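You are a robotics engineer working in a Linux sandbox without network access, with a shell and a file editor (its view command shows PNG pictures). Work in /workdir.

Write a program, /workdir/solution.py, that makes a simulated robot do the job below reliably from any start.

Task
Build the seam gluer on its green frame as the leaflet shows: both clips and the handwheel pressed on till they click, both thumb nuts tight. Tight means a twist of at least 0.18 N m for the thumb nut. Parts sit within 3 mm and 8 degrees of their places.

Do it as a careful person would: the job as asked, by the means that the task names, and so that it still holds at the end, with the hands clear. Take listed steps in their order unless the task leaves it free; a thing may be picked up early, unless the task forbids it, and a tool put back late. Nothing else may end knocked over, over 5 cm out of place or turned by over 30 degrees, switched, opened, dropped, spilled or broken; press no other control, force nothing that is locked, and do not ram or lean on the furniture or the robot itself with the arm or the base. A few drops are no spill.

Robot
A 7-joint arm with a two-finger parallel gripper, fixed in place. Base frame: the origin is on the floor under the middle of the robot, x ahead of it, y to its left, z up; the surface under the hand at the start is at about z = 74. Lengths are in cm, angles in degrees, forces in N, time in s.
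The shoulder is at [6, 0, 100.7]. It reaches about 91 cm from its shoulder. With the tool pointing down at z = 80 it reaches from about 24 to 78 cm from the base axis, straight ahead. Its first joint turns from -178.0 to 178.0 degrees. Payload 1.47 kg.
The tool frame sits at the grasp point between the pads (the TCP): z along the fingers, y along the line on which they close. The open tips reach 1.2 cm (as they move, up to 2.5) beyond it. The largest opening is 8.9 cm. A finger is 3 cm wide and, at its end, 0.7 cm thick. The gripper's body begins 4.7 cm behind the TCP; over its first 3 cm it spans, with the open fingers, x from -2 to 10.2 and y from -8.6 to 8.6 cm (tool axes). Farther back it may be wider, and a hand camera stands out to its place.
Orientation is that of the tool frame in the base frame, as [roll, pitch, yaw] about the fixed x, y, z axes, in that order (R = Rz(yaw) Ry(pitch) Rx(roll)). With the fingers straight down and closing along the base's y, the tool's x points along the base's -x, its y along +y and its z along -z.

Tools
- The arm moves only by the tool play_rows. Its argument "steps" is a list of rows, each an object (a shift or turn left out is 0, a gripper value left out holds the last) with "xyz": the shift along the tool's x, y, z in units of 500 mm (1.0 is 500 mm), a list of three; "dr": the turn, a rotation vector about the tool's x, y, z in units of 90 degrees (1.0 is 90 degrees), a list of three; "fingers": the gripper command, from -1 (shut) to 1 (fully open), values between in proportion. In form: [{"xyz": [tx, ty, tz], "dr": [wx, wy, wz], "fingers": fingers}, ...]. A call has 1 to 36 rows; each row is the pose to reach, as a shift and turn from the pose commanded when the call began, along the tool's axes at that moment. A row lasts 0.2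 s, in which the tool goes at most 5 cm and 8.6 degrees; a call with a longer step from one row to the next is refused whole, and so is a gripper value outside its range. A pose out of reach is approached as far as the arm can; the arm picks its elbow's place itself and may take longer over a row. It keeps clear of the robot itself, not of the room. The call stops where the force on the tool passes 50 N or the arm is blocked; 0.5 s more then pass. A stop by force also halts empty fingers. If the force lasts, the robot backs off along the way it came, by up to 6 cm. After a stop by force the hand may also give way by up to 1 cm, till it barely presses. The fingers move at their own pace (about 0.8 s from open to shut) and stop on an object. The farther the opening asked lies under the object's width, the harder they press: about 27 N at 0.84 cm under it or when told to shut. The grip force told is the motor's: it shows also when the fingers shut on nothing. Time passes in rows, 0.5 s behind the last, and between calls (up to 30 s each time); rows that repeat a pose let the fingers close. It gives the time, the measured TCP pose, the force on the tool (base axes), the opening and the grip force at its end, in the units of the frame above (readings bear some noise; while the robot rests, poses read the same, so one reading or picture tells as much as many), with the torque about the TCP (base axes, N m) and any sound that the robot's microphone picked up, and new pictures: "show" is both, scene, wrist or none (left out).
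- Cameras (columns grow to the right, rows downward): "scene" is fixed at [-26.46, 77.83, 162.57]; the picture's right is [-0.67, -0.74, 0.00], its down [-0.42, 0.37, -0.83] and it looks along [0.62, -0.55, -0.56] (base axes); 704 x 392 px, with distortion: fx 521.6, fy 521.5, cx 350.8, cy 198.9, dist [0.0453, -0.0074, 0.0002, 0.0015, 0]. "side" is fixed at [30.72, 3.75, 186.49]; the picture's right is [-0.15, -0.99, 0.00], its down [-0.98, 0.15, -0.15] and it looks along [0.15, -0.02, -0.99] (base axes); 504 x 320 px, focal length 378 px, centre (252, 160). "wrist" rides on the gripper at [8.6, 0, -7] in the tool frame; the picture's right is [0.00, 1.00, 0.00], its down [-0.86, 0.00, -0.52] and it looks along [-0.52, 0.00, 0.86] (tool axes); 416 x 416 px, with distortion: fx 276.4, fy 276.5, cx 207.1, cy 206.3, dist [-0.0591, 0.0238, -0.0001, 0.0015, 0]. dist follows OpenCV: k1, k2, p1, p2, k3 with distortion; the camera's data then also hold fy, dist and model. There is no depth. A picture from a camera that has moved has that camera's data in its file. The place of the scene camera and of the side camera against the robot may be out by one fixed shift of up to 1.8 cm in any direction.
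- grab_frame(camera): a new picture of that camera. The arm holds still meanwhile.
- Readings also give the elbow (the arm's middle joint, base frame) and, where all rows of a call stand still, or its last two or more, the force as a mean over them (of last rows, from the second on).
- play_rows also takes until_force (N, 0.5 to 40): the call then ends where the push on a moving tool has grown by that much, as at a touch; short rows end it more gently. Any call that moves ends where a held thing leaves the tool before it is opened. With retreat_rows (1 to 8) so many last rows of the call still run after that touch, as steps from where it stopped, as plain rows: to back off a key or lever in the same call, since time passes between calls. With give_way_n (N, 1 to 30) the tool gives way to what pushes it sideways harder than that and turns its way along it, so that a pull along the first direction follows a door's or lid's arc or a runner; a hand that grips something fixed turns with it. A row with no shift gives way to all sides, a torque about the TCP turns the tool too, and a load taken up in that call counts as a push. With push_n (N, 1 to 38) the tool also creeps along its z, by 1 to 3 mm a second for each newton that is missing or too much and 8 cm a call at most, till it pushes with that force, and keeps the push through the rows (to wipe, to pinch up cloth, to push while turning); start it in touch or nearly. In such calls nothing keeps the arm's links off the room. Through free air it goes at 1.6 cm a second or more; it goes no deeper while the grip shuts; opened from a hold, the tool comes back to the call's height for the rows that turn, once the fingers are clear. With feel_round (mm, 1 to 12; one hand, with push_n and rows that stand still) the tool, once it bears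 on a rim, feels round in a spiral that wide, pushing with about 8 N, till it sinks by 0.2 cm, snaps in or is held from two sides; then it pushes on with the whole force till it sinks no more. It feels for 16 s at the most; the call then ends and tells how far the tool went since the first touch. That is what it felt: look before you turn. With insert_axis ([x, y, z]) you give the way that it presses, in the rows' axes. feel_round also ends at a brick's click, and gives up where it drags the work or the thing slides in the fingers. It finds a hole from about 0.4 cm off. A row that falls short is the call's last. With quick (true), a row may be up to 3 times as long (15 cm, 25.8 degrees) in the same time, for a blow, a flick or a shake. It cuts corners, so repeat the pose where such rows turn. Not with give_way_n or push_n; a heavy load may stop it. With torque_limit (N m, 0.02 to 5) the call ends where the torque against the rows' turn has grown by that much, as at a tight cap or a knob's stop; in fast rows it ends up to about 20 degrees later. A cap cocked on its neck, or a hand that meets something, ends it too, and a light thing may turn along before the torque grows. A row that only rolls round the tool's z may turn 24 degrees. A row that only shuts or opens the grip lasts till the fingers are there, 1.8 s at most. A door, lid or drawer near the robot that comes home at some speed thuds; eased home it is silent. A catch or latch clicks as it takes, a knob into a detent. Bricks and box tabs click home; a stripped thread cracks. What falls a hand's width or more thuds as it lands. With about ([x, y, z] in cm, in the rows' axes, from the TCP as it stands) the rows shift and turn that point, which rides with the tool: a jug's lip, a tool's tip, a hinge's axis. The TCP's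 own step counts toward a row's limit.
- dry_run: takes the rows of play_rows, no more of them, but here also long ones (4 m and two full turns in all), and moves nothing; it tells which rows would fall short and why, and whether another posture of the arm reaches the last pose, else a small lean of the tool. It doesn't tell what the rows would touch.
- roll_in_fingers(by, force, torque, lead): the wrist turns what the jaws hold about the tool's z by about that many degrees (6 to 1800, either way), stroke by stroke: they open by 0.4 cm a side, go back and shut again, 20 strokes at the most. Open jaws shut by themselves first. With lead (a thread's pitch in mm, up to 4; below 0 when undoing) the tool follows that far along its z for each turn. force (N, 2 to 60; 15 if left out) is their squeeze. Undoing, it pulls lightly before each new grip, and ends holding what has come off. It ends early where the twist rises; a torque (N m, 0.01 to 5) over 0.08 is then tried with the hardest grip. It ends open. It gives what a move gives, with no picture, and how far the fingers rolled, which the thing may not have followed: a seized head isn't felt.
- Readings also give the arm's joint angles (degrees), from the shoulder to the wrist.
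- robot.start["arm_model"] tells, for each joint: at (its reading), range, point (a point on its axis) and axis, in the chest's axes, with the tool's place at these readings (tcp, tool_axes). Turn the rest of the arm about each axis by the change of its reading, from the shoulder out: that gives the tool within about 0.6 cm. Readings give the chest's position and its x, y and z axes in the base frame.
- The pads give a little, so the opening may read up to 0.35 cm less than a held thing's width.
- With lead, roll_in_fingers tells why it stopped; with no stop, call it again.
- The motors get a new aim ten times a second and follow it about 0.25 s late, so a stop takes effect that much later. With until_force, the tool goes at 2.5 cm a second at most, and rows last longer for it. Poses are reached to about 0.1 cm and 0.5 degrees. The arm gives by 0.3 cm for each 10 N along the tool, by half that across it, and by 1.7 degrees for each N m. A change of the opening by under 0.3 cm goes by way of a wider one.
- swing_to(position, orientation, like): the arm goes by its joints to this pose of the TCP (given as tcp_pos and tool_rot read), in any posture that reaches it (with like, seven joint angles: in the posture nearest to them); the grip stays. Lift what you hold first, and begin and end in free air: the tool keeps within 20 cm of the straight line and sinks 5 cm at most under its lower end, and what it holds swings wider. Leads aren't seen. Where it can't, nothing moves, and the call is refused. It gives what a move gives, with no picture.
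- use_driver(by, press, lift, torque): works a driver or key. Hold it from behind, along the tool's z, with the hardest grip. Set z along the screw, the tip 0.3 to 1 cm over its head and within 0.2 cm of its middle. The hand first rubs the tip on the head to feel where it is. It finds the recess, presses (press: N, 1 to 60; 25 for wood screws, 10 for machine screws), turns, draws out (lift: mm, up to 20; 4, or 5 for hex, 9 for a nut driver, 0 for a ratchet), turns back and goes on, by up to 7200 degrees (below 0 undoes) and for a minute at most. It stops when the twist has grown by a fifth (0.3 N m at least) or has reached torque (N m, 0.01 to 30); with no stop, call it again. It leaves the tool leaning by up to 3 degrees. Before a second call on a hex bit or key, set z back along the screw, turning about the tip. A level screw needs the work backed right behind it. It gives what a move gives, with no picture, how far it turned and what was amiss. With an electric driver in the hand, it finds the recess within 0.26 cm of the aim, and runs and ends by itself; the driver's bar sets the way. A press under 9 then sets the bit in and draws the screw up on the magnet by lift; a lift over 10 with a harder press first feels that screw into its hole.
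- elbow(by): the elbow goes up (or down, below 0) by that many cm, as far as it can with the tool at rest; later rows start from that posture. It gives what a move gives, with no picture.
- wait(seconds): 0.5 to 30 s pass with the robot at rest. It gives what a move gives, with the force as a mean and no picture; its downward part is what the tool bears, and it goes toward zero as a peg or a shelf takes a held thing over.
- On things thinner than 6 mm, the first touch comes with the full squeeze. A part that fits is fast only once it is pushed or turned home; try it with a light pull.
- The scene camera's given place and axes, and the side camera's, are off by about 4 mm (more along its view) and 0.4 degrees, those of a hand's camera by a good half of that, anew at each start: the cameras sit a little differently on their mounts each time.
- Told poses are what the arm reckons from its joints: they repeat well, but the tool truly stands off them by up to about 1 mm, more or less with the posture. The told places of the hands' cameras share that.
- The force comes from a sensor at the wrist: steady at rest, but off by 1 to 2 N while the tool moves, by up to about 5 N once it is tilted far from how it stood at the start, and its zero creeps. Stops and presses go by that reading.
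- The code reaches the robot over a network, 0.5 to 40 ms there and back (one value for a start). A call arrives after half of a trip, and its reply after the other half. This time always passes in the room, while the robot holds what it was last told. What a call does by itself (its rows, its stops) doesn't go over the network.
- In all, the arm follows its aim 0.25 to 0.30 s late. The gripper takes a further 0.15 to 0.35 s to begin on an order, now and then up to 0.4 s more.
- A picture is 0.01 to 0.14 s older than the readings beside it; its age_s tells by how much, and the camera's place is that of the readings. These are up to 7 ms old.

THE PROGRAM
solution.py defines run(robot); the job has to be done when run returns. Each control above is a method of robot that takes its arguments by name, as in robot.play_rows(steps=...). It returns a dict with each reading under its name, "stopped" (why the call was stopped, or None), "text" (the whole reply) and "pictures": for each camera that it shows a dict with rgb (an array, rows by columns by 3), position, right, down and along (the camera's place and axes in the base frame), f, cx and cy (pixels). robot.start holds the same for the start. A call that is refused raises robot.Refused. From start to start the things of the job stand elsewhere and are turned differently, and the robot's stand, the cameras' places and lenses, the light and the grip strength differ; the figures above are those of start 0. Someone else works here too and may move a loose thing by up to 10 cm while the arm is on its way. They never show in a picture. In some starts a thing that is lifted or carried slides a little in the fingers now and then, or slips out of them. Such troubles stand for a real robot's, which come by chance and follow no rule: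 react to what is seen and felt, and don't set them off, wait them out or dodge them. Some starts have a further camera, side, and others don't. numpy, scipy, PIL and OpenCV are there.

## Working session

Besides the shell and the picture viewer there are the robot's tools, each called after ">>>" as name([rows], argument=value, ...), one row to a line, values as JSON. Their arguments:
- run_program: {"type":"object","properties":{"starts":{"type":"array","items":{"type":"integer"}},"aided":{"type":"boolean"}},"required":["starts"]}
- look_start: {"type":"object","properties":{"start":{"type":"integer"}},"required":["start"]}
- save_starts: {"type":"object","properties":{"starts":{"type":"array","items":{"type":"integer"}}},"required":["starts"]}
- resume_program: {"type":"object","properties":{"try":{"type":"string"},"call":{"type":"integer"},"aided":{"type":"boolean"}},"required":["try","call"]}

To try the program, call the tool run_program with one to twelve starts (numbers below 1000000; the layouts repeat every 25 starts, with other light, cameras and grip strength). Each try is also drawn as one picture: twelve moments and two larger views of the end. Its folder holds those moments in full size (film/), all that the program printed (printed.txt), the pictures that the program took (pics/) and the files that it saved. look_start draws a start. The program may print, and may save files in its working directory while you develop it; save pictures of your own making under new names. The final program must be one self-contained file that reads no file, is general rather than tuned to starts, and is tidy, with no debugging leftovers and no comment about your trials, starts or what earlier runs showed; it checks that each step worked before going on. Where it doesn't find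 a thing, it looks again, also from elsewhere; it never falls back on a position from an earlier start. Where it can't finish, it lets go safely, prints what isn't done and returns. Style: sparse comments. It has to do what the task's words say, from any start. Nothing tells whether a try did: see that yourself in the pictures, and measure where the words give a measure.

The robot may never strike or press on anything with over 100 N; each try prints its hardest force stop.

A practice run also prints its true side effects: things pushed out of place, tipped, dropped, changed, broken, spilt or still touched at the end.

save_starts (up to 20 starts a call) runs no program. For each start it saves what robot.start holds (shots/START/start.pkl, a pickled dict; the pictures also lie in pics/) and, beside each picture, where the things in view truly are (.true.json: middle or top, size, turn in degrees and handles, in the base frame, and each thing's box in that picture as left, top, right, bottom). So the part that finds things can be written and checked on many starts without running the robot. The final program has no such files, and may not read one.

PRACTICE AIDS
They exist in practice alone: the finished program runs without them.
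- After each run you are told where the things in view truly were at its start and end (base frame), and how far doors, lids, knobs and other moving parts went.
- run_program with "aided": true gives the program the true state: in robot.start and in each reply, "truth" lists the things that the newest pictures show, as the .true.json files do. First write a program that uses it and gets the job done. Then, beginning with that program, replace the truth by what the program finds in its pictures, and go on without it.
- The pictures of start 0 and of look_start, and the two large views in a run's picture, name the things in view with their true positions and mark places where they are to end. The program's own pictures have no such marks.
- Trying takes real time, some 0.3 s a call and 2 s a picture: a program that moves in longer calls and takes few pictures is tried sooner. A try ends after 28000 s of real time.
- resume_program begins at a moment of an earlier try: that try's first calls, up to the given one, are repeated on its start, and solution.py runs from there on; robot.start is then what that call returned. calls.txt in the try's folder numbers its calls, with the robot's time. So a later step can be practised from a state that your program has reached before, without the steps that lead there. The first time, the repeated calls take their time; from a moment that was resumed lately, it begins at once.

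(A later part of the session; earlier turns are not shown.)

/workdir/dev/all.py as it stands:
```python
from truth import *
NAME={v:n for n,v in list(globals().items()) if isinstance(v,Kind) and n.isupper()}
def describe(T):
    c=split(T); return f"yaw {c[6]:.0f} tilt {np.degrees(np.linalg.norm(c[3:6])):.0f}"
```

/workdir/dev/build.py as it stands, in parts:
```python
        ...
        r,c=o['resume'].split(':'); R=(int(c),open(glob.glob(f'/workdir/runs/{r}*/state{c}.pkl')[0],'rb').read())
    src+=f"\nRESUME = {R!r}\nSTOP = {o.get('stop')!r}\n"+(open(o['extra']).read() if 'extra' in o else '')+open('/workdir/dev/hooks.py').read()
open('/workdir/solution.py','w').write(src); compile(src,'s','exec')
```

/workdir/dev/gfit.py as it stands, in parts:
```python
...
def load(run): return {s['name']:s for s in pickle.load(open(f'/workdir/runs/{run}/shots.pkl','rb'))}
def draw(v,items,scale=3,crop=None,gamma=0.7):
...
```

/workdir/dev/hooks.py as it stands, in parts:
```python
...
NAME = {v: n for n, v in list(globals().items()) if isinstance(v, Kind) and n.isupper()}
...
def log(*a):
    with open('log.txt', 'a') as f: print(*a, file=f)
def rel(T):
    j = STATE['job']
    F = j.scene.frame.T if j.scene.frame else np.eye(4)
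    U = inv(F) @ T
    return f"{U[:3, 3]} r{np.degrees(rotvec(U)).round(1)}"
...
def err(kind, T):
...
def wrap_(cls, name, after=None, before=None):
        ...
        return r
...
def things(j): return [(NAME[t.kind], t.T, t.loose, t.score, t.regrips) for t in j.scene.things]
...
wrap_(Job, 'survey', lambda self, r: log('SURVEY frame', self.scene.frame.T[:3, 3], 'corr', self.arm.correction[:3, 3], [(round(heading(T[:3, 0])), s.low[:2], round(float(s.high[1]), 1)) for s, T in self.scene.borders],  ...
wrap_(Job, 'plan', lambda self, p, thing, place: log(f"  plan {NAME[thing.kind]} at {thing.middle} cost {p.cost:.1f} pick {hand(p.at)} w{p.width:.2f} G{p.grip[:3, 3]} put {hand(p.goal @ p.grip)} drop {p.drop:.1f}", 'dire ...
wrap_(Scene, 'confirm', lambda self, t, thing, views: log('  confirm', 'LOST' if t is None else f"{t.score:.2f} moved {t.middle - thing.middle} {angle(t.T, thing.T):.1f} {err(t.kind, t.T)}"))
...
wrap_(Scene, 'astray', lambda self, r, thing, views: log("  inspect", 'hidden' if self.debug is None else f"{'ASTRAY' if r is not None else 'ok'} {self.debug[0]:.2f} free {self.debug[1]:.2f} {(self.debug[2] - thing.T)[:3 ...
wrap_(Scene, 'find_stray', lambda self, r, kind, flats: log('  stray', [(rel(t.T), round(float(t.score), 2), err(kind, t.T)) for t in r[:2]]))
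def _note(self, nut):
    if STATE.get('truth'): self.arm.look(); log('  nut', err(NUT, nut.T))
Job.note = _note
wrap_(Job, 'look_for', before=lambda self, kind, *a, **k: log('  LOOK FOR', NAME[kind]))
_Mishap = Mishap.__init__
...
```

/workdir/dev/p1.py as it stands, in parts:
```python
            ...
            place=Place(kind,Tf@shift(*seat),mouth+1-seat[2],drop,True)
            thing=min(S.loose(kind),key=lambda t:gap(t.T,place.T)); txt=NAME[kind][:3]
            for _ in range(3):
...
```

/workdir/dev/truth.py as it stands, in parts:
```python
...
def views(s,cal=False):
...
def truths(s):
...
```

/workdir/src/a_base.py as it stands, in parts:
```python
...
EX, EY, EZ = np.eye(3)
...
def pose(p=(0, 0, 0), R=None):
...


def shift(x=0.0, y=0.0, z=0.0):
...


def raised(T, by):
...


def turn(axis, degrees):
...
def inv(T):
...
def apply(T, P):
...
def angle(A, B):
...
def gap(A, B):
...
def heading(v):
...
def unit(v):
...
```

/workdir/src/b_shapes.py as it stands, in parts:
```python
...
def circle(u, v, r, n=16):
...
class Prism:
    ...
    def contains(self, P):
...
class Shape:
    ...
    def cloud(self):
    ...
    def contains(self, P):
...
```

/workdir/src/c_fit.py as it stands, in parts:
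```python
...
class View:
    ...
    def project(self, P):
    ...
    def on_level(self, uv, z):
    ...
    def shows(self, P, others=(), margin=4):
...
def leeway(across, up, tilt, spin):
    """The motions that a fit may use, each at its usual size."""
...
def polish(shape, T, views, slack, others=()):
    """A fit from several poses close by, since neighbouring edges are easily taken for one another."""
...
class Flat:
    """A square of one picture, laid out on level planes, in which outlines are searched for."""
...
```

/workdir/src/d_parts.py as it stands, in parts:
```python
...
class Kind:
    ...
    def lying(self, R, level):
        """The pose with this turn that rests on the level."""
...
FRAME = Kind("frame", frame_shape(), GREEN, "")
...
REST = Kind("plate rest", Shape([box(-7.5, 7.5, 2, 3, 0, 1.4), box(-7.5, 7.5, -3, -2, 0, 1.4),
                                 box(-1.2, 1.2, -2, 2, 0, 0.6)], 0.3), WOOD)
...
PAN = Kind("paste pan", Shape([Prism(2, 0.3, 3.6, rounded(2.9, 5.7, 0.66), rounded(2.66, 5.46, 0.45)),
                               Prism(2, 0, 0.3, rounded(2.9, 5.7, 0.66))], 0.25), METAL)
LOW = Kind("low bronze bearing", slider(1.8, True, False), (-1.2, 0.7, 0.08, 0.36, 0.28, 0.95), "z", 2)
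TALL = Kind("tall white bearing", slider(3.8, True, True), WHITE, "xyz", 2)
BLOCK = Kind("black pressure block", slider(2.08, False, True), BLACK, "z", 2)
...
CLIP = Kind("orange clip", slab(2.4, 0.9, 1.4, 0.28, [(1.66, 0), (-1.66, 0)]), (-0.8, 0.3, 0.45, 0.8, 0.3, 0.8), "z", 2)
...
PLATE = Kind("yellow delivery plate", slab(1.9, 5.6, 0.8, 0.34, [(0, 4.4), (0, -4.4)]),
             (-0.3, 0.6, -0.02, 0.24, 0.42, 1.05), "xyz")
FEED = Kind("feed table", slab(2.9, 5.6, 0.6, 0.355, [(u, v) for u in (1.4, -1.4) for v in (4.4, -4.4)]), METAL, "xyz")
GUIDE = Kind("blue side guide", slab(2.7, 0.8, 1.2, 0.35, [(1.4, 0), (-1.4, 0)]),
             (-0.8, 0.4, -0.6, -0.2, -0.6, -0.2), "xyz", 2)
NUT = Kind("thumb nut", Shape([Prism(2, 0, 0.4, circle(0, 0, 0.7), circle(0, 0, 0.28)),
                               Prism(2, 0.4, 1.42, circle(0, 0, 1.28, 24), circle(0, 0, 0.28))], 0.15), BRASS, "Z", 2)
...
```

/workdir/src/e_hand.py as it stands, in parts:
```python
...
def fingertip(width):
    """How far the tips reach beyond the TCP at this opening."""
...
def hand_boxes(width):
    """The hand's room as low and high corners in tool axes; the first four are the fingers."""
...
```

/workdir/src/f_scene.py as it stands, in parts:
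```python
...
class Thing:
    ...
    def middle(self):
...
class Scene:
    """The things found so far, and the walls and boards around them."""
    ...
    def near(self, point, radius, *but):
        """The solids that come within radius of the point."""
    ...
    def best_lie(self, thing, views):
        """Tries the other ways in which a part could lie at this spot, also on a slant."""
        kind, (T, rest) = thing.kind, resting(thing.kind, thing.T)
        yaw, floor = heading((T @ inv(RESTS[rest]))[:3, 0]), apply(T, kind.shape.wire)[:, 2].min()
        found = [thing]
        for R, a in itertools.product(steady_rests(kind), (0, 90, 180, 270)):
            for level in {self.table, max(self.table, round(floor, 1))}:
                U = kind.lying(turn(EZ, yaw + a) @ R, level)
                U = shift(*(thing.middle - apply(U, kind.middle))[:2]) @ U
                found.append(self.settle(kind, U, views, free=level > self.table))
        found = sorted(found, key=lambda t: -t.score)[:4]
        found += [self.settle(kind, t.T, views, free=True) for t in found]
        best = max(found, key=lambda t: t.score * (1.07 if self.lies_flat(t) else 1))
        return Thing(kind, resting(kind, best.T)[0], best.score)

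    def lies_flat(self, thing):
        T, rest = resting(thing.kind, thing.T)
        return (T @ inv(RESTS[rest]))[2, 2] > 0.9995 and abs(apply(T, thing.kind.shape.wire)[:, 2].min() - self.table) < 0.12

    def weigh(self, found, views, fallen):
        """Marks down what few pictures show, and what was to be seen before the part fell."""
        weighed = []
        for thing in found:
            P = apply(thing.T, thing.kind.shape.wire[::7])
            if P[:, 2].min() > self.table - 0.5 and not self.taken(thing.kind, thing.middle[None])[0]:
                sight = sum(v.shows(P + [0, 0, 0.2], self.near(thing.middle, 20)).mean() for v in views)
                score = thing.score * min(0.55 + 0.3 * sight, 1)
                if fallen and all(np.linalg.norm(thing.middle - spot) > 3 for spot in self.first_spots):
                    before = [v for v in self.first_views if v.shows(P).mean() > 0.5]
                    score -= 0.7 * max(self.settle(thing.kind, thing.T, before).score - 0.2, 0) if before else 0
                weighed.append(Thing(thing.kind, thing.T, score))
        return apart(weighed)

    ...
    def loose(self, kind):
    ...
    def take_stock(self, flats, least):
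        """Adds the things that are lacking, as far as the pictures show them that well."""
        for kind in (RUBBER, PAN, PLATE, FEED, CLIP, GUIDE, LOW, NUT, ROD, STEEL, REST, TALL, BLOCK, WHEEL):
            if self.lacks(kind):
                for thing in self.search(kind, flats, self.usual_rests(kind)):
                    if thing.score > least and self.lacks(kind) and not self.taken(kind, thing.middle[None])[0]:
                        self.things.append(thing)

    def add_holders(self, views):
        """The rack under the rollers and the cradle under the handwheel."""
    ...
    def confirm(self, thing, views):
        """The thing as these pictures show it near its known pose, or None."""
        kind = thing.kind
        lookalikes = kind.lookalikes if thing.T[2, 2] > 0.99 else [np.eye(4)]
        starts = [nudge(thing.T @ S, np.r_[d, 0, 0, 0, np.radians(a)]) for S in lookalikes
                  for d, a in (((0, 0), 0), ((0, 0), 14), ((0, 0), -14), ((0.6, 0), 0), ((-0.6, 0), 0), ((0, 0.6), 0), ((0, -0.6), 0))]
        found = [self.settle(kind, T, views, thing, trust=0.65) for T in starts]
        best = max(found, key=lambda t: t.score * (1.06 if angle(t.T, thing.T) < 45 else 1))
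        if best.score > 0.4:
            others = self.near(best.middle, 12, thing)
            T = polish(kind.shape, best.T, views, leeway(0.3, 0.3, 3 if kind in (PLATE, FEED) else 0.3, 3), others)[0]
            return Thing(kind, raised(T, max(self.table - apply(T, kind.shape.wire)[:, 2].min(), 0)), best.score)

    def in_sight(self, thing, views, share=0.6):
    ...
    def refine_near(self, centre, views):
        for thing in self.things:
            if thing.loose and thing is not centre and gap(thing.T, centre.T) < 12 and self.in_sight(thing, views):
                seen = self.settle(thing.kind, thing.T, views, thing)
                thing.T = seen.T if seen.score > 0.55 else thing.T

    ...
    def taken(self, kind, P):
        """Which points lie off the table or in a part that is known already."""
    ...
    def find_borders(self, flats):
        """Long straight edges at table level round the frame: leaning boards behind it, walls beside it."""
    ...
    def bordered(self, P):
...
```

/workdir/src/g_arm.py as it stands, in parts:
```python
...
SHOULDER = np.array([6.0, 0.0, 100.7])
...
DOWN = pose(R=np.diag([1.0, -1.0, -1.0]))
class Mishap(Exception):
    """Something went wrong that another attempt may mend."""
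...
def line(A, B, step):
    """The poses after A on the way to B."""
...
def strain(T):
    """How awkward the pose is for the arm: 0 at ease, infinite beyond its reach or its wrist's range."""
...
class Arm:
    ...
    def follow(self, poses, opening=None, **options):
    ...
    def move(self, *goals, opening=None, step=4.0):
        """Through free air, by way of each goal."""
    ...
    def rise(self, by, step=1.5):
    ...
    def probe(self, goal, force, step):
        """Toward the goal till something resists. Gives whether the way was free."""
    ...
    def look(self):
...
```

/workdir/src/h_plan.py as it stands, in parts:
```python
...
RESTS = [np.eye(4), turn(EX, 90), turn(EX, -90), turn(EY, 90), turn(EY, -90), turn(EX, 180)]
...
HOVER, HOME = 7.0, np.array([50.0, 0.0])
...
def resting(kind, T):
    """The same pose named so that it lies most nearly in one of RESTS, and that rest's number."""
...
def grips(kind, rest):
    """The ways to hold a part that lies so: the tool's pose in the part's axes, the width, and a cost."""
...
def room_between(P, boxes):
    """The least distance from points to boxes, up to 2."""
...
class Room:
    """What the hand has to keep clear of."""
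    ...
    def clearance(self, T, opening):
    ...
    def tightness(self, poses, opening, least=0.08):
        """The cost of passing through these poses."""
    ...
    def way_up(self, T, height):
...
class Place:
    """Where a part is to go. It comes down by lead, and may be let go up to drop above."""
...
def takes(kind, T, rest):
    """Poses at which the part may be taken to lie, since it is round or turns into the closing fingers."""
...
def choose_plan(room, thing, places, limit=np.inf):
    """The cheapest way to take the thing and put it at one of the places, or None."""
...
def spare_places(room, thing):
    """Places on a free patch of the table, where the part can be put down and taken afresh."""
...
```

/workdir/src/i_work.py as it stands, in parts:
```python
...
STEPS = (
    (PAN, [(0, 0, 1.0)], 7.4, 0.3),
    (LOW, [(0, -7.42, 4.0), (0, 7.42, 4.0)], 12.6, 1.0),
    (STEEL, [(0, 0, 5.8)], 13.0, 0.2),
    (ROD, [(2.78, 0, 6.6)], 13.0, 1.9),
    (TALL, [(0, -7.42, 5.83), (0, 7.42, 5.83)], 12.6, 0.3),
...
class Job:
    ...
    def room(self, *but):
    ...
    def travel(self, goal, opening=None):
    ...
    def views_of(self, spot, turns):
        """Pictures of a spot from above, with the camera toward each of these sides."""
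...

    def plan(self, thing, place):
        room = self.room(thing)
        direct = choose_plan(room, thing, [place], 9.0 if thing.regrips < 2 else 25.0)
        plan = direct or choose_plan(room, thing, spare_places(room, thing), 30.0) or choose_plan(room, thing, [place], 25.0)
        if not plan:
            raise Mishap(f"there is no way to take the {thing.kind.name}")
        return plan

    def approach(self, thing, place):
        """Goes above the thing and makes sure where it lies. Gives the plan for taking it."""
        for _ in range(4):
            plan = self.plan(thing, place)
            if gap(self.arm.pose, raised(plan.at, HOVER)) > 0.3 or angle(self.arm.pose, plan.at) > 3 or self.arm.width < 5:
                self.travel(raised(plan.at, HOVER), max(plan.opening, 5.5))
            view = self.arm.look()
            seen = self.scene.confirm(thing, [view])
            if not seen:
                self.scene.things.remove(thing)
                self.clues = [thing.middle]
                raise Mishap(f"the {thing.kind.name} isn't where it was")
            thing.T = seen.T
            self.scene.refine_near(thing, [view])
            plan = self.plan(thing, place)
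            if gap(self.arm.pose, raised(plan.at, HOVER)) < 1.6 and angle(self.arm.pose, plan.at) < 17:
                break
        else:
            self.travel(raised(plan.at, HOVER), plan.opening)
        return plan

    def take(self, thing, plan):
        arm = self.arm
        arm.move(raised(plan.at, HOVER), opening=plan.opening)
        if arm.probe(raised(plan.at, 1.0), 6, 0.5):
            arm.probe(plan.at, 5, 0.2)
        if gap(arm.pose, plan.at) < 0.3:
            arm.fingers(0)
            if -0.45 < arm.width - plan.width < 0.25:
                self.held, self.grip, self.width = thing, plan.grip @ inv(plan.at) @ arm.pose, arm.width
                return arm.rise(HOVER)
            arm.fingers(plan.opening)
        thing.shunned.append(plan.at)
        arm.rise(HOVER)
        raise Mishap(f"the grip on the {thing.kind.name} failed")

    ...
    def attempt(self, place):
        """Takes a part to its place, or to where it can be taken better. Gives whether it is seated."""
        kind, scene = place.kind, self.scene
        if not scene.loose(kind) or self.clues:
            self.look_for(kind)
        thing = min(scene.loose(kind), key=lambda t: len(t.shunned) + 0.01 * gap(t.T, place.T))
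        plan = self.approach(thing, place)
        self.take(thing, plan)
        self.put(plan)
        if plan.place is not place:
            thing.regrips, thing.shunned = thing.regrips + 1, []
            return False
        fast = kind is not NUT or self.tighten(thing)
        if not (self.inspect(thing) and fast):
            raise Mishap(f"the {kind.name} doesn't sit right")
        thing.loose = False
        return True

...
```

```bash
cd /workdir/dev; export OMP_NUM_THREADS=1; sed -i "s/            thing=min(S.loose(kind)/            if not S.loose(kind): out.append(NAME[kind]+' LACK'); continue\n            thing=min(S.loose(kind)/" p1.py; python p1.py 0 1 2 3 4 5 9 | cut -c1-400
cat > v8.py <<'E'
from all import *
for s in range(12):
    print(s,[(k.name[:6],np.round(o['centre'],1).tolist(),o['yaw'],{a:b for a,b in o.items() if a not in('name','centre','yaw','box','boxes','size')}) for k,U,o in truths(s) if k in (FEED,PLATE)])
    print('    est',[(n,apply(T,globals()[n].middle).round(2).tolist(),round(float(np.degrees(np.arccos(abs(T[2,2])))),1)) for n,T in pickle.load(open(f'../data/t{s}.pkl','rb')) if n in('FEED','PLATE','REST')])
E
python v8.py | cut -c1-260
```

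```text
0 16s PAN 1, LOW 3, LOW 10> 3, STE 1, ROD 5, TAL 1, TAL 0, RUB 0, BLO 1, BLO NONE@[88. 20. 75.], CLI 1, CLIP LACK, WHE 5, PLA 3, FEE 8, GUI 1, GUI 1, NUT 1, NUT 1
1 11s PAN 1, LOW 3, LOW 3, STE 1, ROD 5, TAL 0, TAL 0, RUB 0, BLO 1, BLO 1, CLI 0, CLI 1, WHE 5, PLA 2, FEE 8, GUI 1, GUI 1, NUT 1, NUT 2
2 12s PAN 1, LOW 3, LOW 3, STE 1, ROD 5, TAL 0, TAL 4, RUB 0, BLO 1, BLO 1, CLI 1, CLI 1, WHE 5, PLA 2, FEE 8, GUI 1, GUI 4, NUT 0, NUT 1
3 22s PAN 1, LOW 3, LOW 3, STE 1, ROD 5, TAL 0, TAL 0, RUB 0, BLO 1, BLO 4, CLI 0, CLI 0, WHE 5, PLA 3, FEE 8, GUI 0> 1, GUI 1, NUT 0, NUT 1
4 12s PAN 1, LOW 3, LOW 3, STE 1, ROD 5, TAL 0, TAL 0, RUB 0, BLO 1, BLO 1, CLI 2, CLI 5, WHE 4, PLA 3, FEE 8, GUI 1, GUI 6> 1, NUT 0, NUT 1
5 12s PAN 2, LOW 3, LOW 5, STE 1, ROD 5, TAL 0, TAL 0, RUB 0, BLO 1, BLO 1, CLI 1, CLI 1, WHE 5, PLA 6, FEE 8, GUI 1, GUI 1, NUT 0, NUT 1
9 10s PAN 1, LOW 3, LOW 3, STE 1, ROD LACK, TAL 0, TAL 0, RUB 0, BLO 4, BLO 1, CLI 1, CLI 9, WHE 4, PLA 1, FEE 8, GUI 1, GUI 1, NUT 1, NUT 2
0 [('feed t', [53.3, 36.3, 75.7], -90.0, {'tilt': 0, 'foot_top_z': [75.4, 76.0]}), ('yellow', [68.9, 35.6, 74.4], -94.0, {'tilt': 0, 'foot_top_z': [74.0, 74.8]})]
    est [('PLATE', [68.92, 35.64, 74.44], 0.5), ('FEED', [53.35, 36.34, 75.83], 0.9), ('REST', [57.52, 36.3, 74.67], 0.2)]
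1 [('feed t', [53.3, 41.3, 75.7], -90.0, {'tilt': 0, 'foot_top_z': [75.4, 76.0]}), ('yellow', [64.0, 41.1, 75.8], -97.0, {'tilt': 0, 'foot_top_z': [75.4, 76.2]})]
    est [('PLATE', [64.18, 41.03, 75.91], 3.2), ('FEED', [53.45, 41.26, 75.73], 1.2), ('REST', [57.59, 41.25, 74.61], 0.1)]
2 [('feed t', [51.5, 39.3, 75.7], -84.0, {'tilt': 0, 'foot_top_z': [75.4, 76.0]}), ('yellow', [63.7, 39.0, 75.8], -90.0, {'tilt': 0, 'foot_top_z': [75.4, 76.2]})]
    est [('PLATE', [63.73, 39.24, 75.86], 1.9), ('FEED', [51.52, 39.49, 75.67], 0.7), ('REST', [57.59, 41.49, 74.58], 0.1)]
3 [('feed t', [53.3, 41.3, 75.7], -90.0, {'tilt': 0, 'foot_top_z': [75.4, 76.0]}), ('yellow', [65.5, 42.3, 75.6], -106.0, {'tilt': 21, 'foot_top_z': [74.0, 77.3]})]
    est [('PLATE', [65.58, 42.37, 75.32], 9.9), ('FEED', [53.36, 41.35, 75.7], 0.6), ('REST', [57.64, 41.32, 74.69], 0.2)]
4 [('feed t', [53.3, 46.3, 75.7], -90.0, {'tilt': 0, 'foot_top_z': [75.4, 76.0]}), ('yellow', [70.0, 41.5, 74.4], -117.0, {'tilt': 0, 'foot_top_z': [74.0, 74.8]})]
    est [('PLATE', [70.08, 41.44, 74.41], 0.5), ('FEED', [53.41, 46.19, 75.83], 1.2), ('REST', [57.58, 46.2, 74.56], 0.1)]
5 [('feed t', [52.8, 34.9, 75.7], -89.0, {'tilt': 0, 'foot_top_z': [75.4, 76.0]}), ('yellow', [67.6, 37.8, 74.4], -87.0, {'tilt': 0, 'foot_top_z': [74.0, 74.8]})]
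    est [('PLATE', [67.74, 37.88, 74.33], 0.7), ('FEED', [52.95, 35.02, 75.78], 3.0), ('REST', [57.68, 36.32, 74.53], 0.1)]
6 [('feed t', [40.4, 38.4, 74.3], -76.0, {'tilt': 0, 'foot_top_z': [74.0, 74.6]}), ('yellow', [63.2, 29.6, 75.2], -89.0, {'tilt': 9, 'foot_top_z': [74.0, 76.5]})]
    est [('PLATE', [63.31, 29.53, 75.33], 8.8), ('FEED', [40.42, 38.46, 74.12], 1.3), ('REST', [57.64, 36.25, 74.7], 0.2)]
7 [('feed t', [56.2, 29.2, 75.1], -70.0, {'tilt': 8, 'foot_top_z': [74.0, 76.3]}), ('yellow', [69.4, 34.5, 75.8], -92.0, {'tilt': 0, 'foot_top_z': [75.4, 76.2]})]
    est [('PLATE', [69.52, 34.67, 76.11], 0.7), ('FEED', [56.33, 29.25, 75.48], 7.9), ('REST', [62.61, 36.4, 74.8], 0.0)]
8 [('feed t', [40.6, 35.2, 74.3], -102.0, {'tilt': 0, 'foot_top_z': [74.0, 74.6]}), ('yellow', [61.5, 29.7, 75.3], -100.0, {'tilt': 9, 'foot_top_z': [74.0, 76.5]})]
    est [('PLATE', [61.46, 29.82, 75.34], 9.9), ('FEED', [40.55, 35.37, 74.24], 1.5), ('REST', [57.5, 36.36, 74.67], 0.1)]
9 [('feed t', [49.4, 40.1, 75.2], -81.0, {'tilt': 9, 'foot_top_z': [74.0, 76.4]}), ('yellow', [64.3, 36.0, 74.4], -90.0, {'tilt': 0, 'foot_top_z': [74.0, 74.8]})]
    est [('PLATE', [64.46, 36.05, 74.51], 0.3), ('FEED', [49.49, 40.16, 75.33], 8.3), ('REST', [57.67, 46.37, 74.8], 0.1)]
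10 [('feed t', [53.3, 46.3, 75.7], -90.0, {'tilt': 0, 'foot_top_z': [75.4, 76.0]}), ('yellow', [70.4, 47.3, 74.4], -64.0, {'tilt': 0, 'foot_top_z': [74.0, 74.8]})]
    est [('PLATE', [70.51, 47.33, 74.35], 0.1), ('FEED', [53.29, 46.3, 75.72], 0.5), ('REST', [57.52, 46.3, 74.69], 0.1)]
11 [('feed t', [53.3, 36.3, 75.7], -90.0, {'tilt': 0, 'foot_top_z': [75.4, 76.0]}), ('yellow', [70.9, 38.3, 74.4], -79.0, {'tilt': 0, 'foot_top_z': [74.0, 74.8]})]
    est [('PLATE', [71.06, 38.28, 74.4], 0.3), ('FEED', [53.37, 36.37, 76.17], 2.1), ('REST', [57.58, 36.28, 74.66], 0.2)]
```

```bash
cd /workdir/dev; export OMP_NUM_THREADS=1; cat > v8.py <<'E'
from all import *
def scene(s):
    V=views(s,True); Tf=pickle.load(open(f'../data/c{s}.pkl','rb'))[0]; F=[Flat(v,v.on_level([[207,170]],74)[0],42) for v in V[:8]]
    S=Scene(Tf[2,3]); S.frame=Thing(FRAME,Tf); S.things=[S.frame]; S.find_borders(F)
    S.things+=[Thing(globals()[n],T) for n,T in pickle.load(open(f'../data/t{s}.pkl','rb'))]; S.add_holders(V); return S,V
if __name__=='__main__':
    S,V=scene(0); print(S.frame.T[:3,3],[(round(heading(T[:3,0])),s.low,s.high) for s,T in S.borders])
    t=max(S.loose(BLOCK),key=lambda t:t.middle[0]); print(t.middle,heading(t.T[:3,0]),heading(t.middle-SHOULDER),apply(inv(S.frame.T),t.middle))
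    S.things=[x for x in S.things if x.kind is not LOW]; room=Room(S,t); c=collections.Counter()
    for (U,e,w),(g,width,cost) in itertools.product(takes(BLOCK,t.T,0),grips(BLOCK,0)):
        at=U@g
        if strain(at)<np.inf: c[describe(at),round(room.clearance(at,width),1)]+=1
    print(c)
    ims=[draw(v,[(BLOCK.shape,t.T)],2) for v in V[:8] if v.shows(t.middle[None])[0]]; cv2.imwrite('../out/m.png',np.hstack(ims[:2]))
    for s in range(12):
        print(s,sorted([(round(float(np.linalg.norm((o['centre']-SHOULDER)[:2]))),k.name[:8]) for k,U,o in truths(s)])[-3:])
E
python v8.py
```

```text
[57.001 -6.681 73.941] [(-2, array([ 17.5, -18.8,  -1. ]), array([78.5, 24.8, 27. ])), (-90, array([ 46.5, -99. ,  -1. ]), array([107.5,  99. ,  80. ]))]
[87.676 20.389 74.972] 107.99644822235946 14.016386275002644 [30.665 27.08   1.028]
Counter({('yaw 18 tilt 38', 0.0): 8, ('yaw 7 tilt 38', 0.0): 8, ('yaw 29 tilt 38', 0.0): 8, ('yaw -4 tilt 38', 0.0): 8, ('yaw 29 tilt 45', 0.0): 7, ('yaw -4 tilt 45', 0.0): 7, ('yaw -140 tilt 45', 0.0): 7, ('yaw 40 tilt 45', 0.0): 7, ('yaw -140 tilt 38', 0.0): 6, ('yaw 40 tilt 38', 0.0): 6, ('yaw 18 tilt 30', 0.0): 5, ('yaw 7 tilt 30', 0.0): 5, ('yaw 7 tilt 45', 0.0): 5, ('yaw 29 tilt 30', 0.0): 2, ('yaw -4 tilt 30', 0.0): 2})
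0 [(72, 'yellow d'), (79, 'low bron'), (84, 'black pr')]
1 [(69, 'paste pa'), (71, 'yellow d'), (82, 'thumb nu')]
2 [(70, 'yellow d'), (78, 'blue sid'), (82, 'tall whi')]
3 [(67, 'thumb nu'), (73, 'yellow d'), (80, 'black pr')]
4 [(76, 'yellow d'), (78, 'orange c'), (86, 'blue sid')]
5 [(73, 'orange c'), (75, 'low bron'), (77, 'paste pa')]
6 [(77, 'orange c'), (79, 'thumb nu'), (86, 'blue sid')]
7 [(72, 'yellow d'), (80, 'blue sid'), (84, 'tall whi')]
8 [(70, 'blue sid'), (71, 'black pr'), (86, 'thumb nu')]
9 [(69, 'yellow d'), (80, 'black pr'), (80, 'thumb nu')]
10 [(67, 'paste pa'), (73, 'black pr'), (80, 'yellow d')]
11 [(72, 'blue sid'), (75, 'yellow d'), (84, 'orange c')]
```

View /workdir/out/m.png

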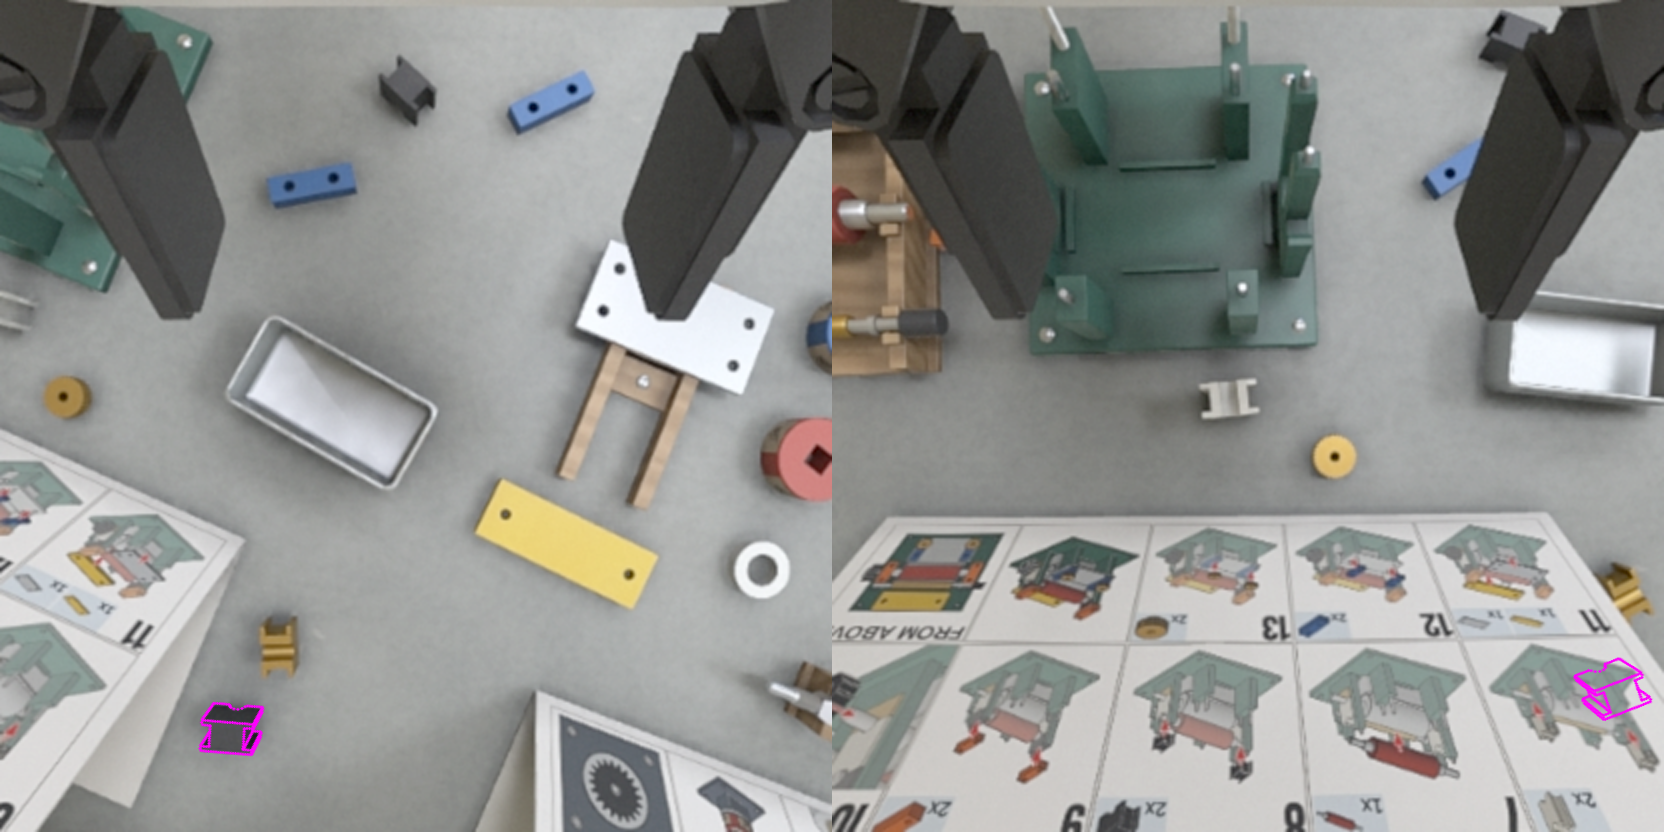

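```bash
cd /workdir; python - <<'E'
p='src/h_plan.py'; s=open(p).read()
s+='''

def pushes(room, thing):
    """The shifts along the table that would bring a part nearer or into the open, each with a cost."""
    scene, P = room.scene, apply(thing.T, thing.kind.shape.cloud[::3])
    around_it = cKDTree(room.cloud[room.cloud[:, 2] > scene.table + 0.15, :2])
    solids, ring = scene.near(thing.middle, 25, thing), np.c_[circle(0, 0, 10), np.full(16, 3.0)]
    for toward, length in itertools.product(range(0, 360, 20), (4, 8, 12)):
        way = turn(EZ, toward)[:3, 0]
        track, end = np.vstack([P + s * way + 0.15 * EZ for s in range(1, length + 2)]), thing.middle + length * way
        if not any(shape.contains(apply(inv(T), track)).sum() > 3 for shape, T in solids):
            if not scene.taken(thing.kind, end[None] - [7, 0, 0])[0]:
                free = min(around_it.query((P + length * way)[:, :2])[0].min(), 7) - 12 * scene.bordered(end + ring).mean()
                far = max(np.linalg.norm((end - SHOULDER)[:2]) - 66, 0) + max(abs(end[1]) - 45, 0)
                yield 0.6 * far - 0.6 * free + 0.05 * length, way, length


def choose_push(room, thing):
    """The first and last pose of the shut fingers for such a push, and the part's shift; or None."""
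    P, azimuth = apply(thing.T, thing.kind.shape.cloud), heading(thing.middle - SHOULDER)
    height, boxes = max(P[:, 2].min() + 0.25, P[:, 2].max() - 1.3), hand_boxes(0)
    tips = np.array(list(itertools.product((-1.55, 1.55), (-0.72, 0.72), [fingertip(0)])))
    tilts = [(0, 0)] + list(itertools.product((15, 25, 35, 45), (0, 25, -25, 50, -50)))
    best, limit = None, np.inf
    for cost, way, length in sorted(pushes(room, thing), key=lambda push: push[0]):
        for (lean, side), roll in itertools.product(tilts, (90, -90, 0, 180)):
            R = turn(EZ, azimuth + side) @ turn(EY, -lean) @ turn(EZ, heading(way) + roll - azimuth - side) @ DOWN
            low = apply(R, tips)
            low = low[low[:, 2] < low[:, 2].min() + 0.3].mean(0)
            first = pose(np.r_[thing.middle[:2], height] - [*low[:2], apply(R, tips)[:, 2].min()]) @ R
            total = cost + lean / 25 + abs(side) / 60 + (roll % 180 == 0)
            if total + strain(first) >= limit:
                continue
            for back in np.arange(0.5, 12, 0.25):
                if all(room_between(apply(inv(raised(first, z)), P + back * way), boxes[:6]) > 0.45 for z in (0, 1, 2)):
                    break
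            first = pose(-back * way) @ first
            last = pose((length + 0.45) * way) @ first
            total += strain(first) + room.tightness(room.way_up(first, HOVER) + line(first, last, 1.5) + room.way_up(last, HOVER), 0)
            if total < limit:
                limit, best = total, (first, last, length * way)
    return best
'''
open(p,'w').write(s)

p='src/f_scene.py'; s=open(p).read()
a=s.index('    def lies_flat'); b=s.index('    def weigh')
s=s[:a]+'''    def grounded(self, kind, T, tilt=4.0, height=0.5):
        """The pose laid flat on the table or on the plate rest if it nearly lies there, else None."""
        U, rest = resting(kind, T)
        upright, middle = U @ inv(RESTS[rest]), apply(T, kind.middle)
        for lift in (0, REST.shape.high[2]) if kind in (PLATE, FEED) else (0,):
            U = kind.lying(turn(EZ, heading(upright[:3, 0])) @ RESTS[rest], self.table + lift)
            off = middle - apply(U, kind.middle)
            if upright[2, 2] > np.cos(np.radians(tilt)) and abs(off[2]) < height:
                return shift(*off[:2]) @ U

'''+s[b:]
s=s.replace("(1.07 if self.lies_flat(t) else 1)","(1 if self.grounded(kind, t.T, 2, 0.15) is None else 1.07)")
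s=s.replace('''            T = polish(kind.shape, best.T, views, leeway(0.3, 0.3, 3 if kind in (PLATE, FEED) else 0.3, 3), others)[0]
            return Thing(kind, raised(T, max(self.table - apply(T, kind.shape.wire)[:, 2].min(), 0)), best.score)
''','''            flat = self.grounded(kind, best.T, height=0.2 if kind.round == 1 else 0.45)
            slack = leeway(0.3, 0.3, 3 if kind in (PLATE, FEED) else 0.3, 3) if flat is None else leeway(0.3, 0.005, 0.05, 3)
            T = polish(kind.shape, best.T if flat is None else flat, views, slack, others)[0]
            return Thing(kind, self.above_table(kind, T), best.score)

    def above_table(self, kind, T):
        return raised(T, max(self.table - apply(T, kind.shape.wire)[:, 2].min(), 0))
''')
s=s.replace('''                        self.things.append(thing)

    def add_holders''','''                        self.things.append(Thing(kind, self.above_table(kind, thing.T), thing.score))

    def add_holders''')
s=s.replace("thing.T = seen.T if seen.score > 0.55 else thing.T","thing.T = self.above_table(thing.kind, seen.T) if seen.score > 0.55 else thing.T")
s=s.replace("weighed.append(Thing(thing.kind, thing.T, score))","weighed.append(Thing(thing.kind, self.above_table(thing.kind, thing.T), score))")
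open(p,'w').write(s)

p='src/i_work.py'; s=open(p).read()
a=s.index('    def plan('); b=s.index('    def take(')
s=s[:a]+'''    def plan(self, thing, place):
        room = self.room(thing)
        direct = choose_plan(room, thing, [place], 9.0 if thing.regrips < 2 else 25.0)
        return direct or choose_plan(room, thing, spare_places(room, thing), 30.0) or choose_plan(room, thing, [place], 25.0)

    def approach(self, thing, place):
        """Goes above the thing and makes sure where it lies. Gives the plan for taking it, or None."""
        arm, plan = self.arm, self.plan(thing, place)
        for _ in range(4):
            if plan:
                self.travel(raised(plan.at, HOVER), max(plan.opening, 5.5))
            views = [arm.look()] if plan else self.views_of(thing.middle, (-60, 0, 60))
            seen = self.scene.confirm(thing, views)
            if not seen:
                self.scene.things.remove(thing)
                self.clues = [thing.middle]
                raise Mishap(f"the {thing.kind.name} isn't where it was")
            thing.T = seen.T
            self.scene.refine_near(thing, views)
            plan = self.plan(thing, place)
            if not plan or (gap(arm.pose, raised(plan.at, HOVER)) < 1.6 and angle(arm.pose, plan.at) < 17):
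                return plan
        self.travel(raised(plan.at, HOVER), plan.opening)
        return plan

    def push(self, thing):
        """Pushes a part that can't be gripped to a better spot."""
        arm, push = self.arm, choose_push(self.room(thing), thing)
        thing.shunned = []
        if not push:
            raise Mishap(f"there is no way to take the {thing.kind.name}")
        first, last, by = push
        self.travel(raised(first, HOVER), 0)
        if arm.probe(first, 5, 0.3):
            arm.probe(last, 10, 0.4)
            thing.T = pose(by * gap(arm.pose, first) / gap(last, first)) @ thing.T
            arm.move(pose(-0.6 * unit(by)) @ arm.aim, step=0.5)
        arm.rise(HOVER)

'''+s[b:]
s=s.replace('''        plan = self.approach(thing, place)
        self.take(thing, plan)
''','''        plan = self.approach(thing, place)
        if not plan or len(thing.shunned) > 2:
            self.push(thing)
            return False
        self.take(thing, plan)
''')
open(p,'w').write(s)

p='dev/hooks.py'; s=open(p).read()
s=s.replace('''log(f"  plan {NAME[thing.kind]} at''','''log(f"  plan {NAME[thing.kind]} at {thing.middle} NONE") if p is None else log(f"  plan {NAME[thing.kind]} at''')
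s=s.replace("lambda self, r, kind, flats: log('  stray', [(rel(t.T), round(float(t.score), 2), err(kind, t.T)) for t in r[:2]]))","lambda self, r, kind, flats, fallen: log('  stray', *[f'{rel(t.T)} {t.score:.2f} {err(kind, t.T)};' for t in r[:2]]))")
a=s.index('def _note'); b=s.index("wrap_(Job, 'look_for'")
s=s[:a]+"wrap_(Job, 'push', before=lambda self, thing: log('  PUSH', NAME[thing.kind]))\n"+s[b:]
open(p,'w').write(s)
E
cd dev; cat > v9.py <<'E'
from v8 import *
for s,k in ((0,BLOCK),(10,PLATE),(6,FEED),(4,GUIDE),(8,NUT),(11,CLIP),(7,TALL)):
    S,V=scene(s); t=max(S.loose(k),key=lambda t:t.middle[0]); t.T=S.above_table(k,t.T)
    if s==0: S.things=[x for x in S.things if x.kind is not LOW]
    J=Job.__new__(Job); J.scene=S; J.held=None; st=[x for x in STEPS if x[0] is k][0]; place=Place(k,S.frame.T@shift(*st[1][0]),st[2]+1-st[1][0][2],st[3],True)
    p=J.plan(t,place); t0=time.time(); r=choose_push(Room(S,t),t); print(s,k.name,t.middle,'plan',p and round(p.cost,1),f'{time.time()-t0:.0f}s')
    if r:
        t.T=pose(r[2])@t.T; p=J.plan(t,place); print('    push',r[0][:3,3],describe(r[0]),r[0][:3,2],'by',r[2],'then',p and round(p.cost,1))
E
OMP_NUM_THREADS=1 python v9.py
```

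```text
0 black pressure block [87.676 20.389 74.983] plan None 3s
10 yellow delivery plate [70.509 47.332 74.408] plan None 0s
    push [65.008 52.488 77.161] yaw 50 tilt 25 [ 0.341  0.25  -0.906] by [ 6.128 -5.142  0.   ] then None
6 feed table [40.423 38.464 74.333] plan 1.3 0s
    push [44.173 31.969 76.621] yaw 30 tilt 0 [ 0.  0. -1.] by [-2.     3.464  0.   ] then 1.3
4 blue side guide [83.818 37.371 74.47 ] plan 6.1 1s
    push [85.575 33.091 76.973] yaw 30 tilt 45 [ 0.637  0.306 -0.707] by [-2.     3.464  0.   ] then 5.3
8 thumb nut [ 83.114 -39.519  74.658] plan 5.3 1s
    push [ 80.895 -42.116  77.041] yaw -30 tilt 45 [ 0.629 -0.322 -0.707] by [2.    3.464 0.   ] then 6.1
11 orange clip [ 82.127 -36.958  74.633] plan 4.5 2s
    push [ 80.781 -32.954  77.034] yaw -80 tilt 35 [ 0.516 -0.251 -0.819] by [ 0.695 -3.939  0.   ] then 6.1
7 tall white bearing [83.463 32.068 76.019] plan 2.8 2s
    push [84.399 34.628 79.526] yaw 60 tilt 45 [ 0.478  0.521 -0.707] by [-4.    -6.928  0.   ] then 6.7
```

```bash
cd /workdir; python - <<'E'
p='src/h_plan.py'; s=open(p).read()
a=s.index('def pushes')
s=s[:a]+'''def drags(room, thing):
    """The shifts along the table that would bring a part nearer or into the open, each with a cost."""
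    scene, P = room.scene, apply(thing.T, thing.kind.shape.cloud[::3])
    others = cKDTree(room.cloud[room.cloud[:, 2] > scene.table + 0.15, :2])
    solids, ring = scene.near(thing.middle, 25, thing), np.c_[circle(0, 0, 10), np.full(16, 3.0)]
    for toward, length in itertools.product(range(0, 360, 20), (5, 9, 13)):
        way = turn(EZ, toward)[:3, 0]
        track = np.vstack([P + s * way + 0.15 * EZ for s in range(1, length + 2)])
        end = thing.middle + length * way
        blocked = any(shape.contains(apply(inv(T), track)).sum() > 3 for shape, T in solids)
        if not blocked and not scene.taken(thing.kind, end[None] - 7 * EX)[0]:
            free = min(others.query((P + length * way)[:, :2])[0].min(), 6) - 12 * scene.bordered(end + ring).mean()
            far = max(np.linalg.norm((end - SHOULDER)[:2]) - 66, 0) + max(abs(end[1]) - 45, 0)
            yield far - 0.6 * free + 0.05 * length, length * way


def choose_drag(room, thing):
    """The pose of the shut fingertips on top of a part, and the shift by which to drag it; or None."""
    P, azimuth = apply(thing.T, thing.kind.shape.cloud), heading(thing.middle - SHOULDER)
    top = P[P[:, 2] > P[:, 2].max() - 0.1]
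    spot = top[np.argmin(np.linalg.norm(top - thing.middle, axis=1))]
    tips = list(itertools.product((-1.4, 1.4), (-0.6, 0.6), [fingertip(0)]))
    touches = []
    for lean, side, roll in itertools.product((0, 15, 25, 35, 45, 52), range(-60, 61, 15), (90, -90, 0, 180)):
        R = turn(EZ, azimuth + side) @ turn(EY, -lean) @ turn(EZ, roll) @ DOWN
        edge = apply(R, tips)
        T = pose(spot - edge[edge[:, 2] < edge[:, 2].min() + 0.05].mean(0)) @ R
        cost = lean / 25 + abs(side) / 90 + (roll % 180 == 0) + strain(T)
        touches.append((cost + room.tightness(room.way_up(T, HOVER), 0) if cost < np.inf else cost, T))
    best, limit = None, np.inf
    for cost, by in sorted(drags(room, thing), key=lambda drag: drag[0]):
        for more, T in touches:
            if cost + more < limit:
                total = cost + more + room.tightness(line(T, pose(by) @ T, 1.5) + room.way_up(pose(by) @ T, HOVER), 0)
                if total < limit:
                    limit, best = total, (T, by)
    return best
'''
open(p,'w').write(s)
p='src/i_work.py'; s=open(p).read()
a=s.index('    def push('); b=s.index('    def take(')
s=s[:a]+'''    def drag(self, thing):
        """Draws a part that can't be gripped to a better spot, with the fingertips on top of it."""
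        arm, drag = self.arm, choose_drag(self.room(thing), thing)
        thing.shunned = []
        if not drag:
            raise Mishap(f"there is no way to take the {thing.kind.name}")
        at, by = drag
        self.travel(raised(at, HOVER), 0)
        if arm.probe(raised(at, 1.0), 6, 0.5) and not arm.probe(raised(at, -0.6), 3, 0.1):
            start = arm.pose
            arm.follow(line(arm.aim, raised(pose(by) @ arm.aim, -0.1), 0.5), until_force=14)
            thing.T = shift(*(arm.pose - start)[:2, 3]) @ thing.T
        arm.rise(HOVER)

'''+s[b:]
s=s.replace("self.push(thing)","self.drag(thing)")
open(p,'w').write(s)
p='dev/hooks.py'; s=open(p).read()
s=s.replace("wrap_(Job, 'push', before=lambda self, thing: log('  PUSH'","wrap_(Job, 'drag', before=lambda self, thing: log('  DRAG'")
open(p,'w').write(s)
p='dev/v9.py'; s=open(p).read()
s=s.replace("choose_push","choose_drag").replace("r[2]","r[1]")
open(p,'w').write(s)
E
cd dev; OMP_NUM_THREADS=1 python v9.py
```

```text
0 black pressure block [87.676 20.389 74.983] plan None 0s
10 yellow delivery plate [70.509 47.332 74.408] plan None 1s
    push [70.056 47.157 77.23 ] yaw 111 tilt 25 [ 0.394  0.153 -0.906] by [ 1.563 -8.863  0.   ] then None
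6 feed table [40.423 38.464 74.333] plan 1.3 1s
    push [42.078 38.895 77.068] yaw 138 tilt 0 [ 0.  0. -1.] by [-0.868  4.924  0.   ] then 1.3
4 blue side guide [83.818 37.371 74.47 ] plan 6.1 0s
    push [82.367 37.542 77.003] yaw 86 tilt 52 [ 0.786 -0.06  -0.616] by [-8.457 -3.078  0.   ] then 1.8
8 thumb nut [ 83.114 -39.519  74.658] plan 5.3 1s
    push [ 81.893 -38.532  77.43 ] yaw -132 tilt 45 [ 0.524 -0.474 -0.707] by [-4.5    7.794  0.   ] then 2.5
11 orange clip [ 82.127 -36.958  74.633] plan 4.5 0s
    push [ 81.238 -36.647  77.633] yaw -101 tilt 35 [ 0.563 -0.108 -0.819] by [-9.959  8.356  0.   ] then 0.7
7 tall white bearing [83.463 32.068 76.019] plan 2.8 1s
    push [82.372 32.015 80.217] yaw -53 tilt 35 [ 0.455  0.349 -0.819] by [-9.959 -8.356  0.   ] then 7.2
```

```bash
cd /workdir/dev; cat > v10.py <<'E'
from v8 import *
S,V=scene(0); t=max(S.loose(BLOCK),key=lambda t:t.middle[0]); S.things=[x for x in S.things if x.kind not in (LOW,PAN)]; room=Room(S,t)
print([(round(c,1),b.round(0)[:2].tolist()) for c,b in sorted(drags(room,t),key=lambda d:d[0])][:6])
spot=t.middle+[0,0,1.04]; az=heading(t.middle-SHOULDER)
for lean in (25,35,45,52,60):
  print(lean,[ (side,roll,round(strain(T),1),round(room.clearance(T,0),1),round(room.tightness(room.way_up(T,HOVER),0),1)) for side in range(-60,61,15) for roll in (90,-90,0,180) for T in [pose(spot)@turn(EZ,az+side)@turn(EY,-lean)@turn(EZ,roll)@DOWN@shift(z=-fingertip(0)-.4)] if strain(T)<np.inf and room.clearance(T,0)>0])
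# tent geometry from pictures
sh,T=S.borders[0]
for i,v in enumerate(V[:8]): cv2.imwrite(f'../out/v{i}.png',v.rgb[:,:,::-1])
ims=[]
for v in V[:8]:
    im=cv2.resize(v.rgb[:,:,::-1].astype(np.uint8),None,fx=2,fy=2)
    for y in (-18.0,24.0):
        for a,b,c in (((18.5,y,0),(33.5,y,28),(0,0,255)),((18.5,y,0),(27.5,y,28),(0,255,0)),((36.5,y,0),(27.5,y,28),(255,0,0))):
            Q=apply(T,np.linspace(a,b,29)); ok=v.shows(Q)
            for u in v.project(Q[ok]): cv2.circle(im,tuple((u*2).astype(int).tolist()),2,c,-1)
    ims.append((v.shows(apply(T,np.linspace((18.5,24,0),(27.5,24,28),29))).sum(),im))
ims.sort(key=lambda x:-x[0]); cv2.imwrite('../out/m.png',np.hstack([ims[0][1],ims[1][1]]))
E
OMP_NUM_THREADS=1 python v10.py
```

```text
[(np.float64(4.0), [-13.0, 0.0]), (np.float64(5.7), [-12.0, 4.0]), (np.float64(8.1), [-9.0, 0.0]), (np.float64(8.4), [-10.0, 8.0]), (np.float64(9.1), [-8.0, 3.0]), (np.float64(11.0), [-7.0, 6.0])]
25 []
35 [(-30, 90, np.float64(1.9), 2.0, inf)]
45 [(-30, 90, 0.0, 2.0, 0)]
52 [(-45, 90, np.float64(1.9), 2.0, inf), (-45, -90, np.float64(2.9), 2.0, inf), (-45, 0, np.float64(1.9), 2.0, inf), (-30, 90, 0.0, 2.0, inf)]
60 [(-45, 90, np.float64(1.4), 2.0, inf), (-45, -90, np.float64(2.4), 2.0, inf), (-45, 0, np.float64(1.4), 2.0, inf), (-30, 90, 0.0, 2.0, inf), (-30, -90, np.float64(0.6), 2.0, inf), (-30, 0, 0.0, 2.0, inf)][ WARN:0@1.605] global loadsave.cpp:1063 imwrite_ Unsupported depth image for selected encoder is fallbacked to CV_8U.
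```

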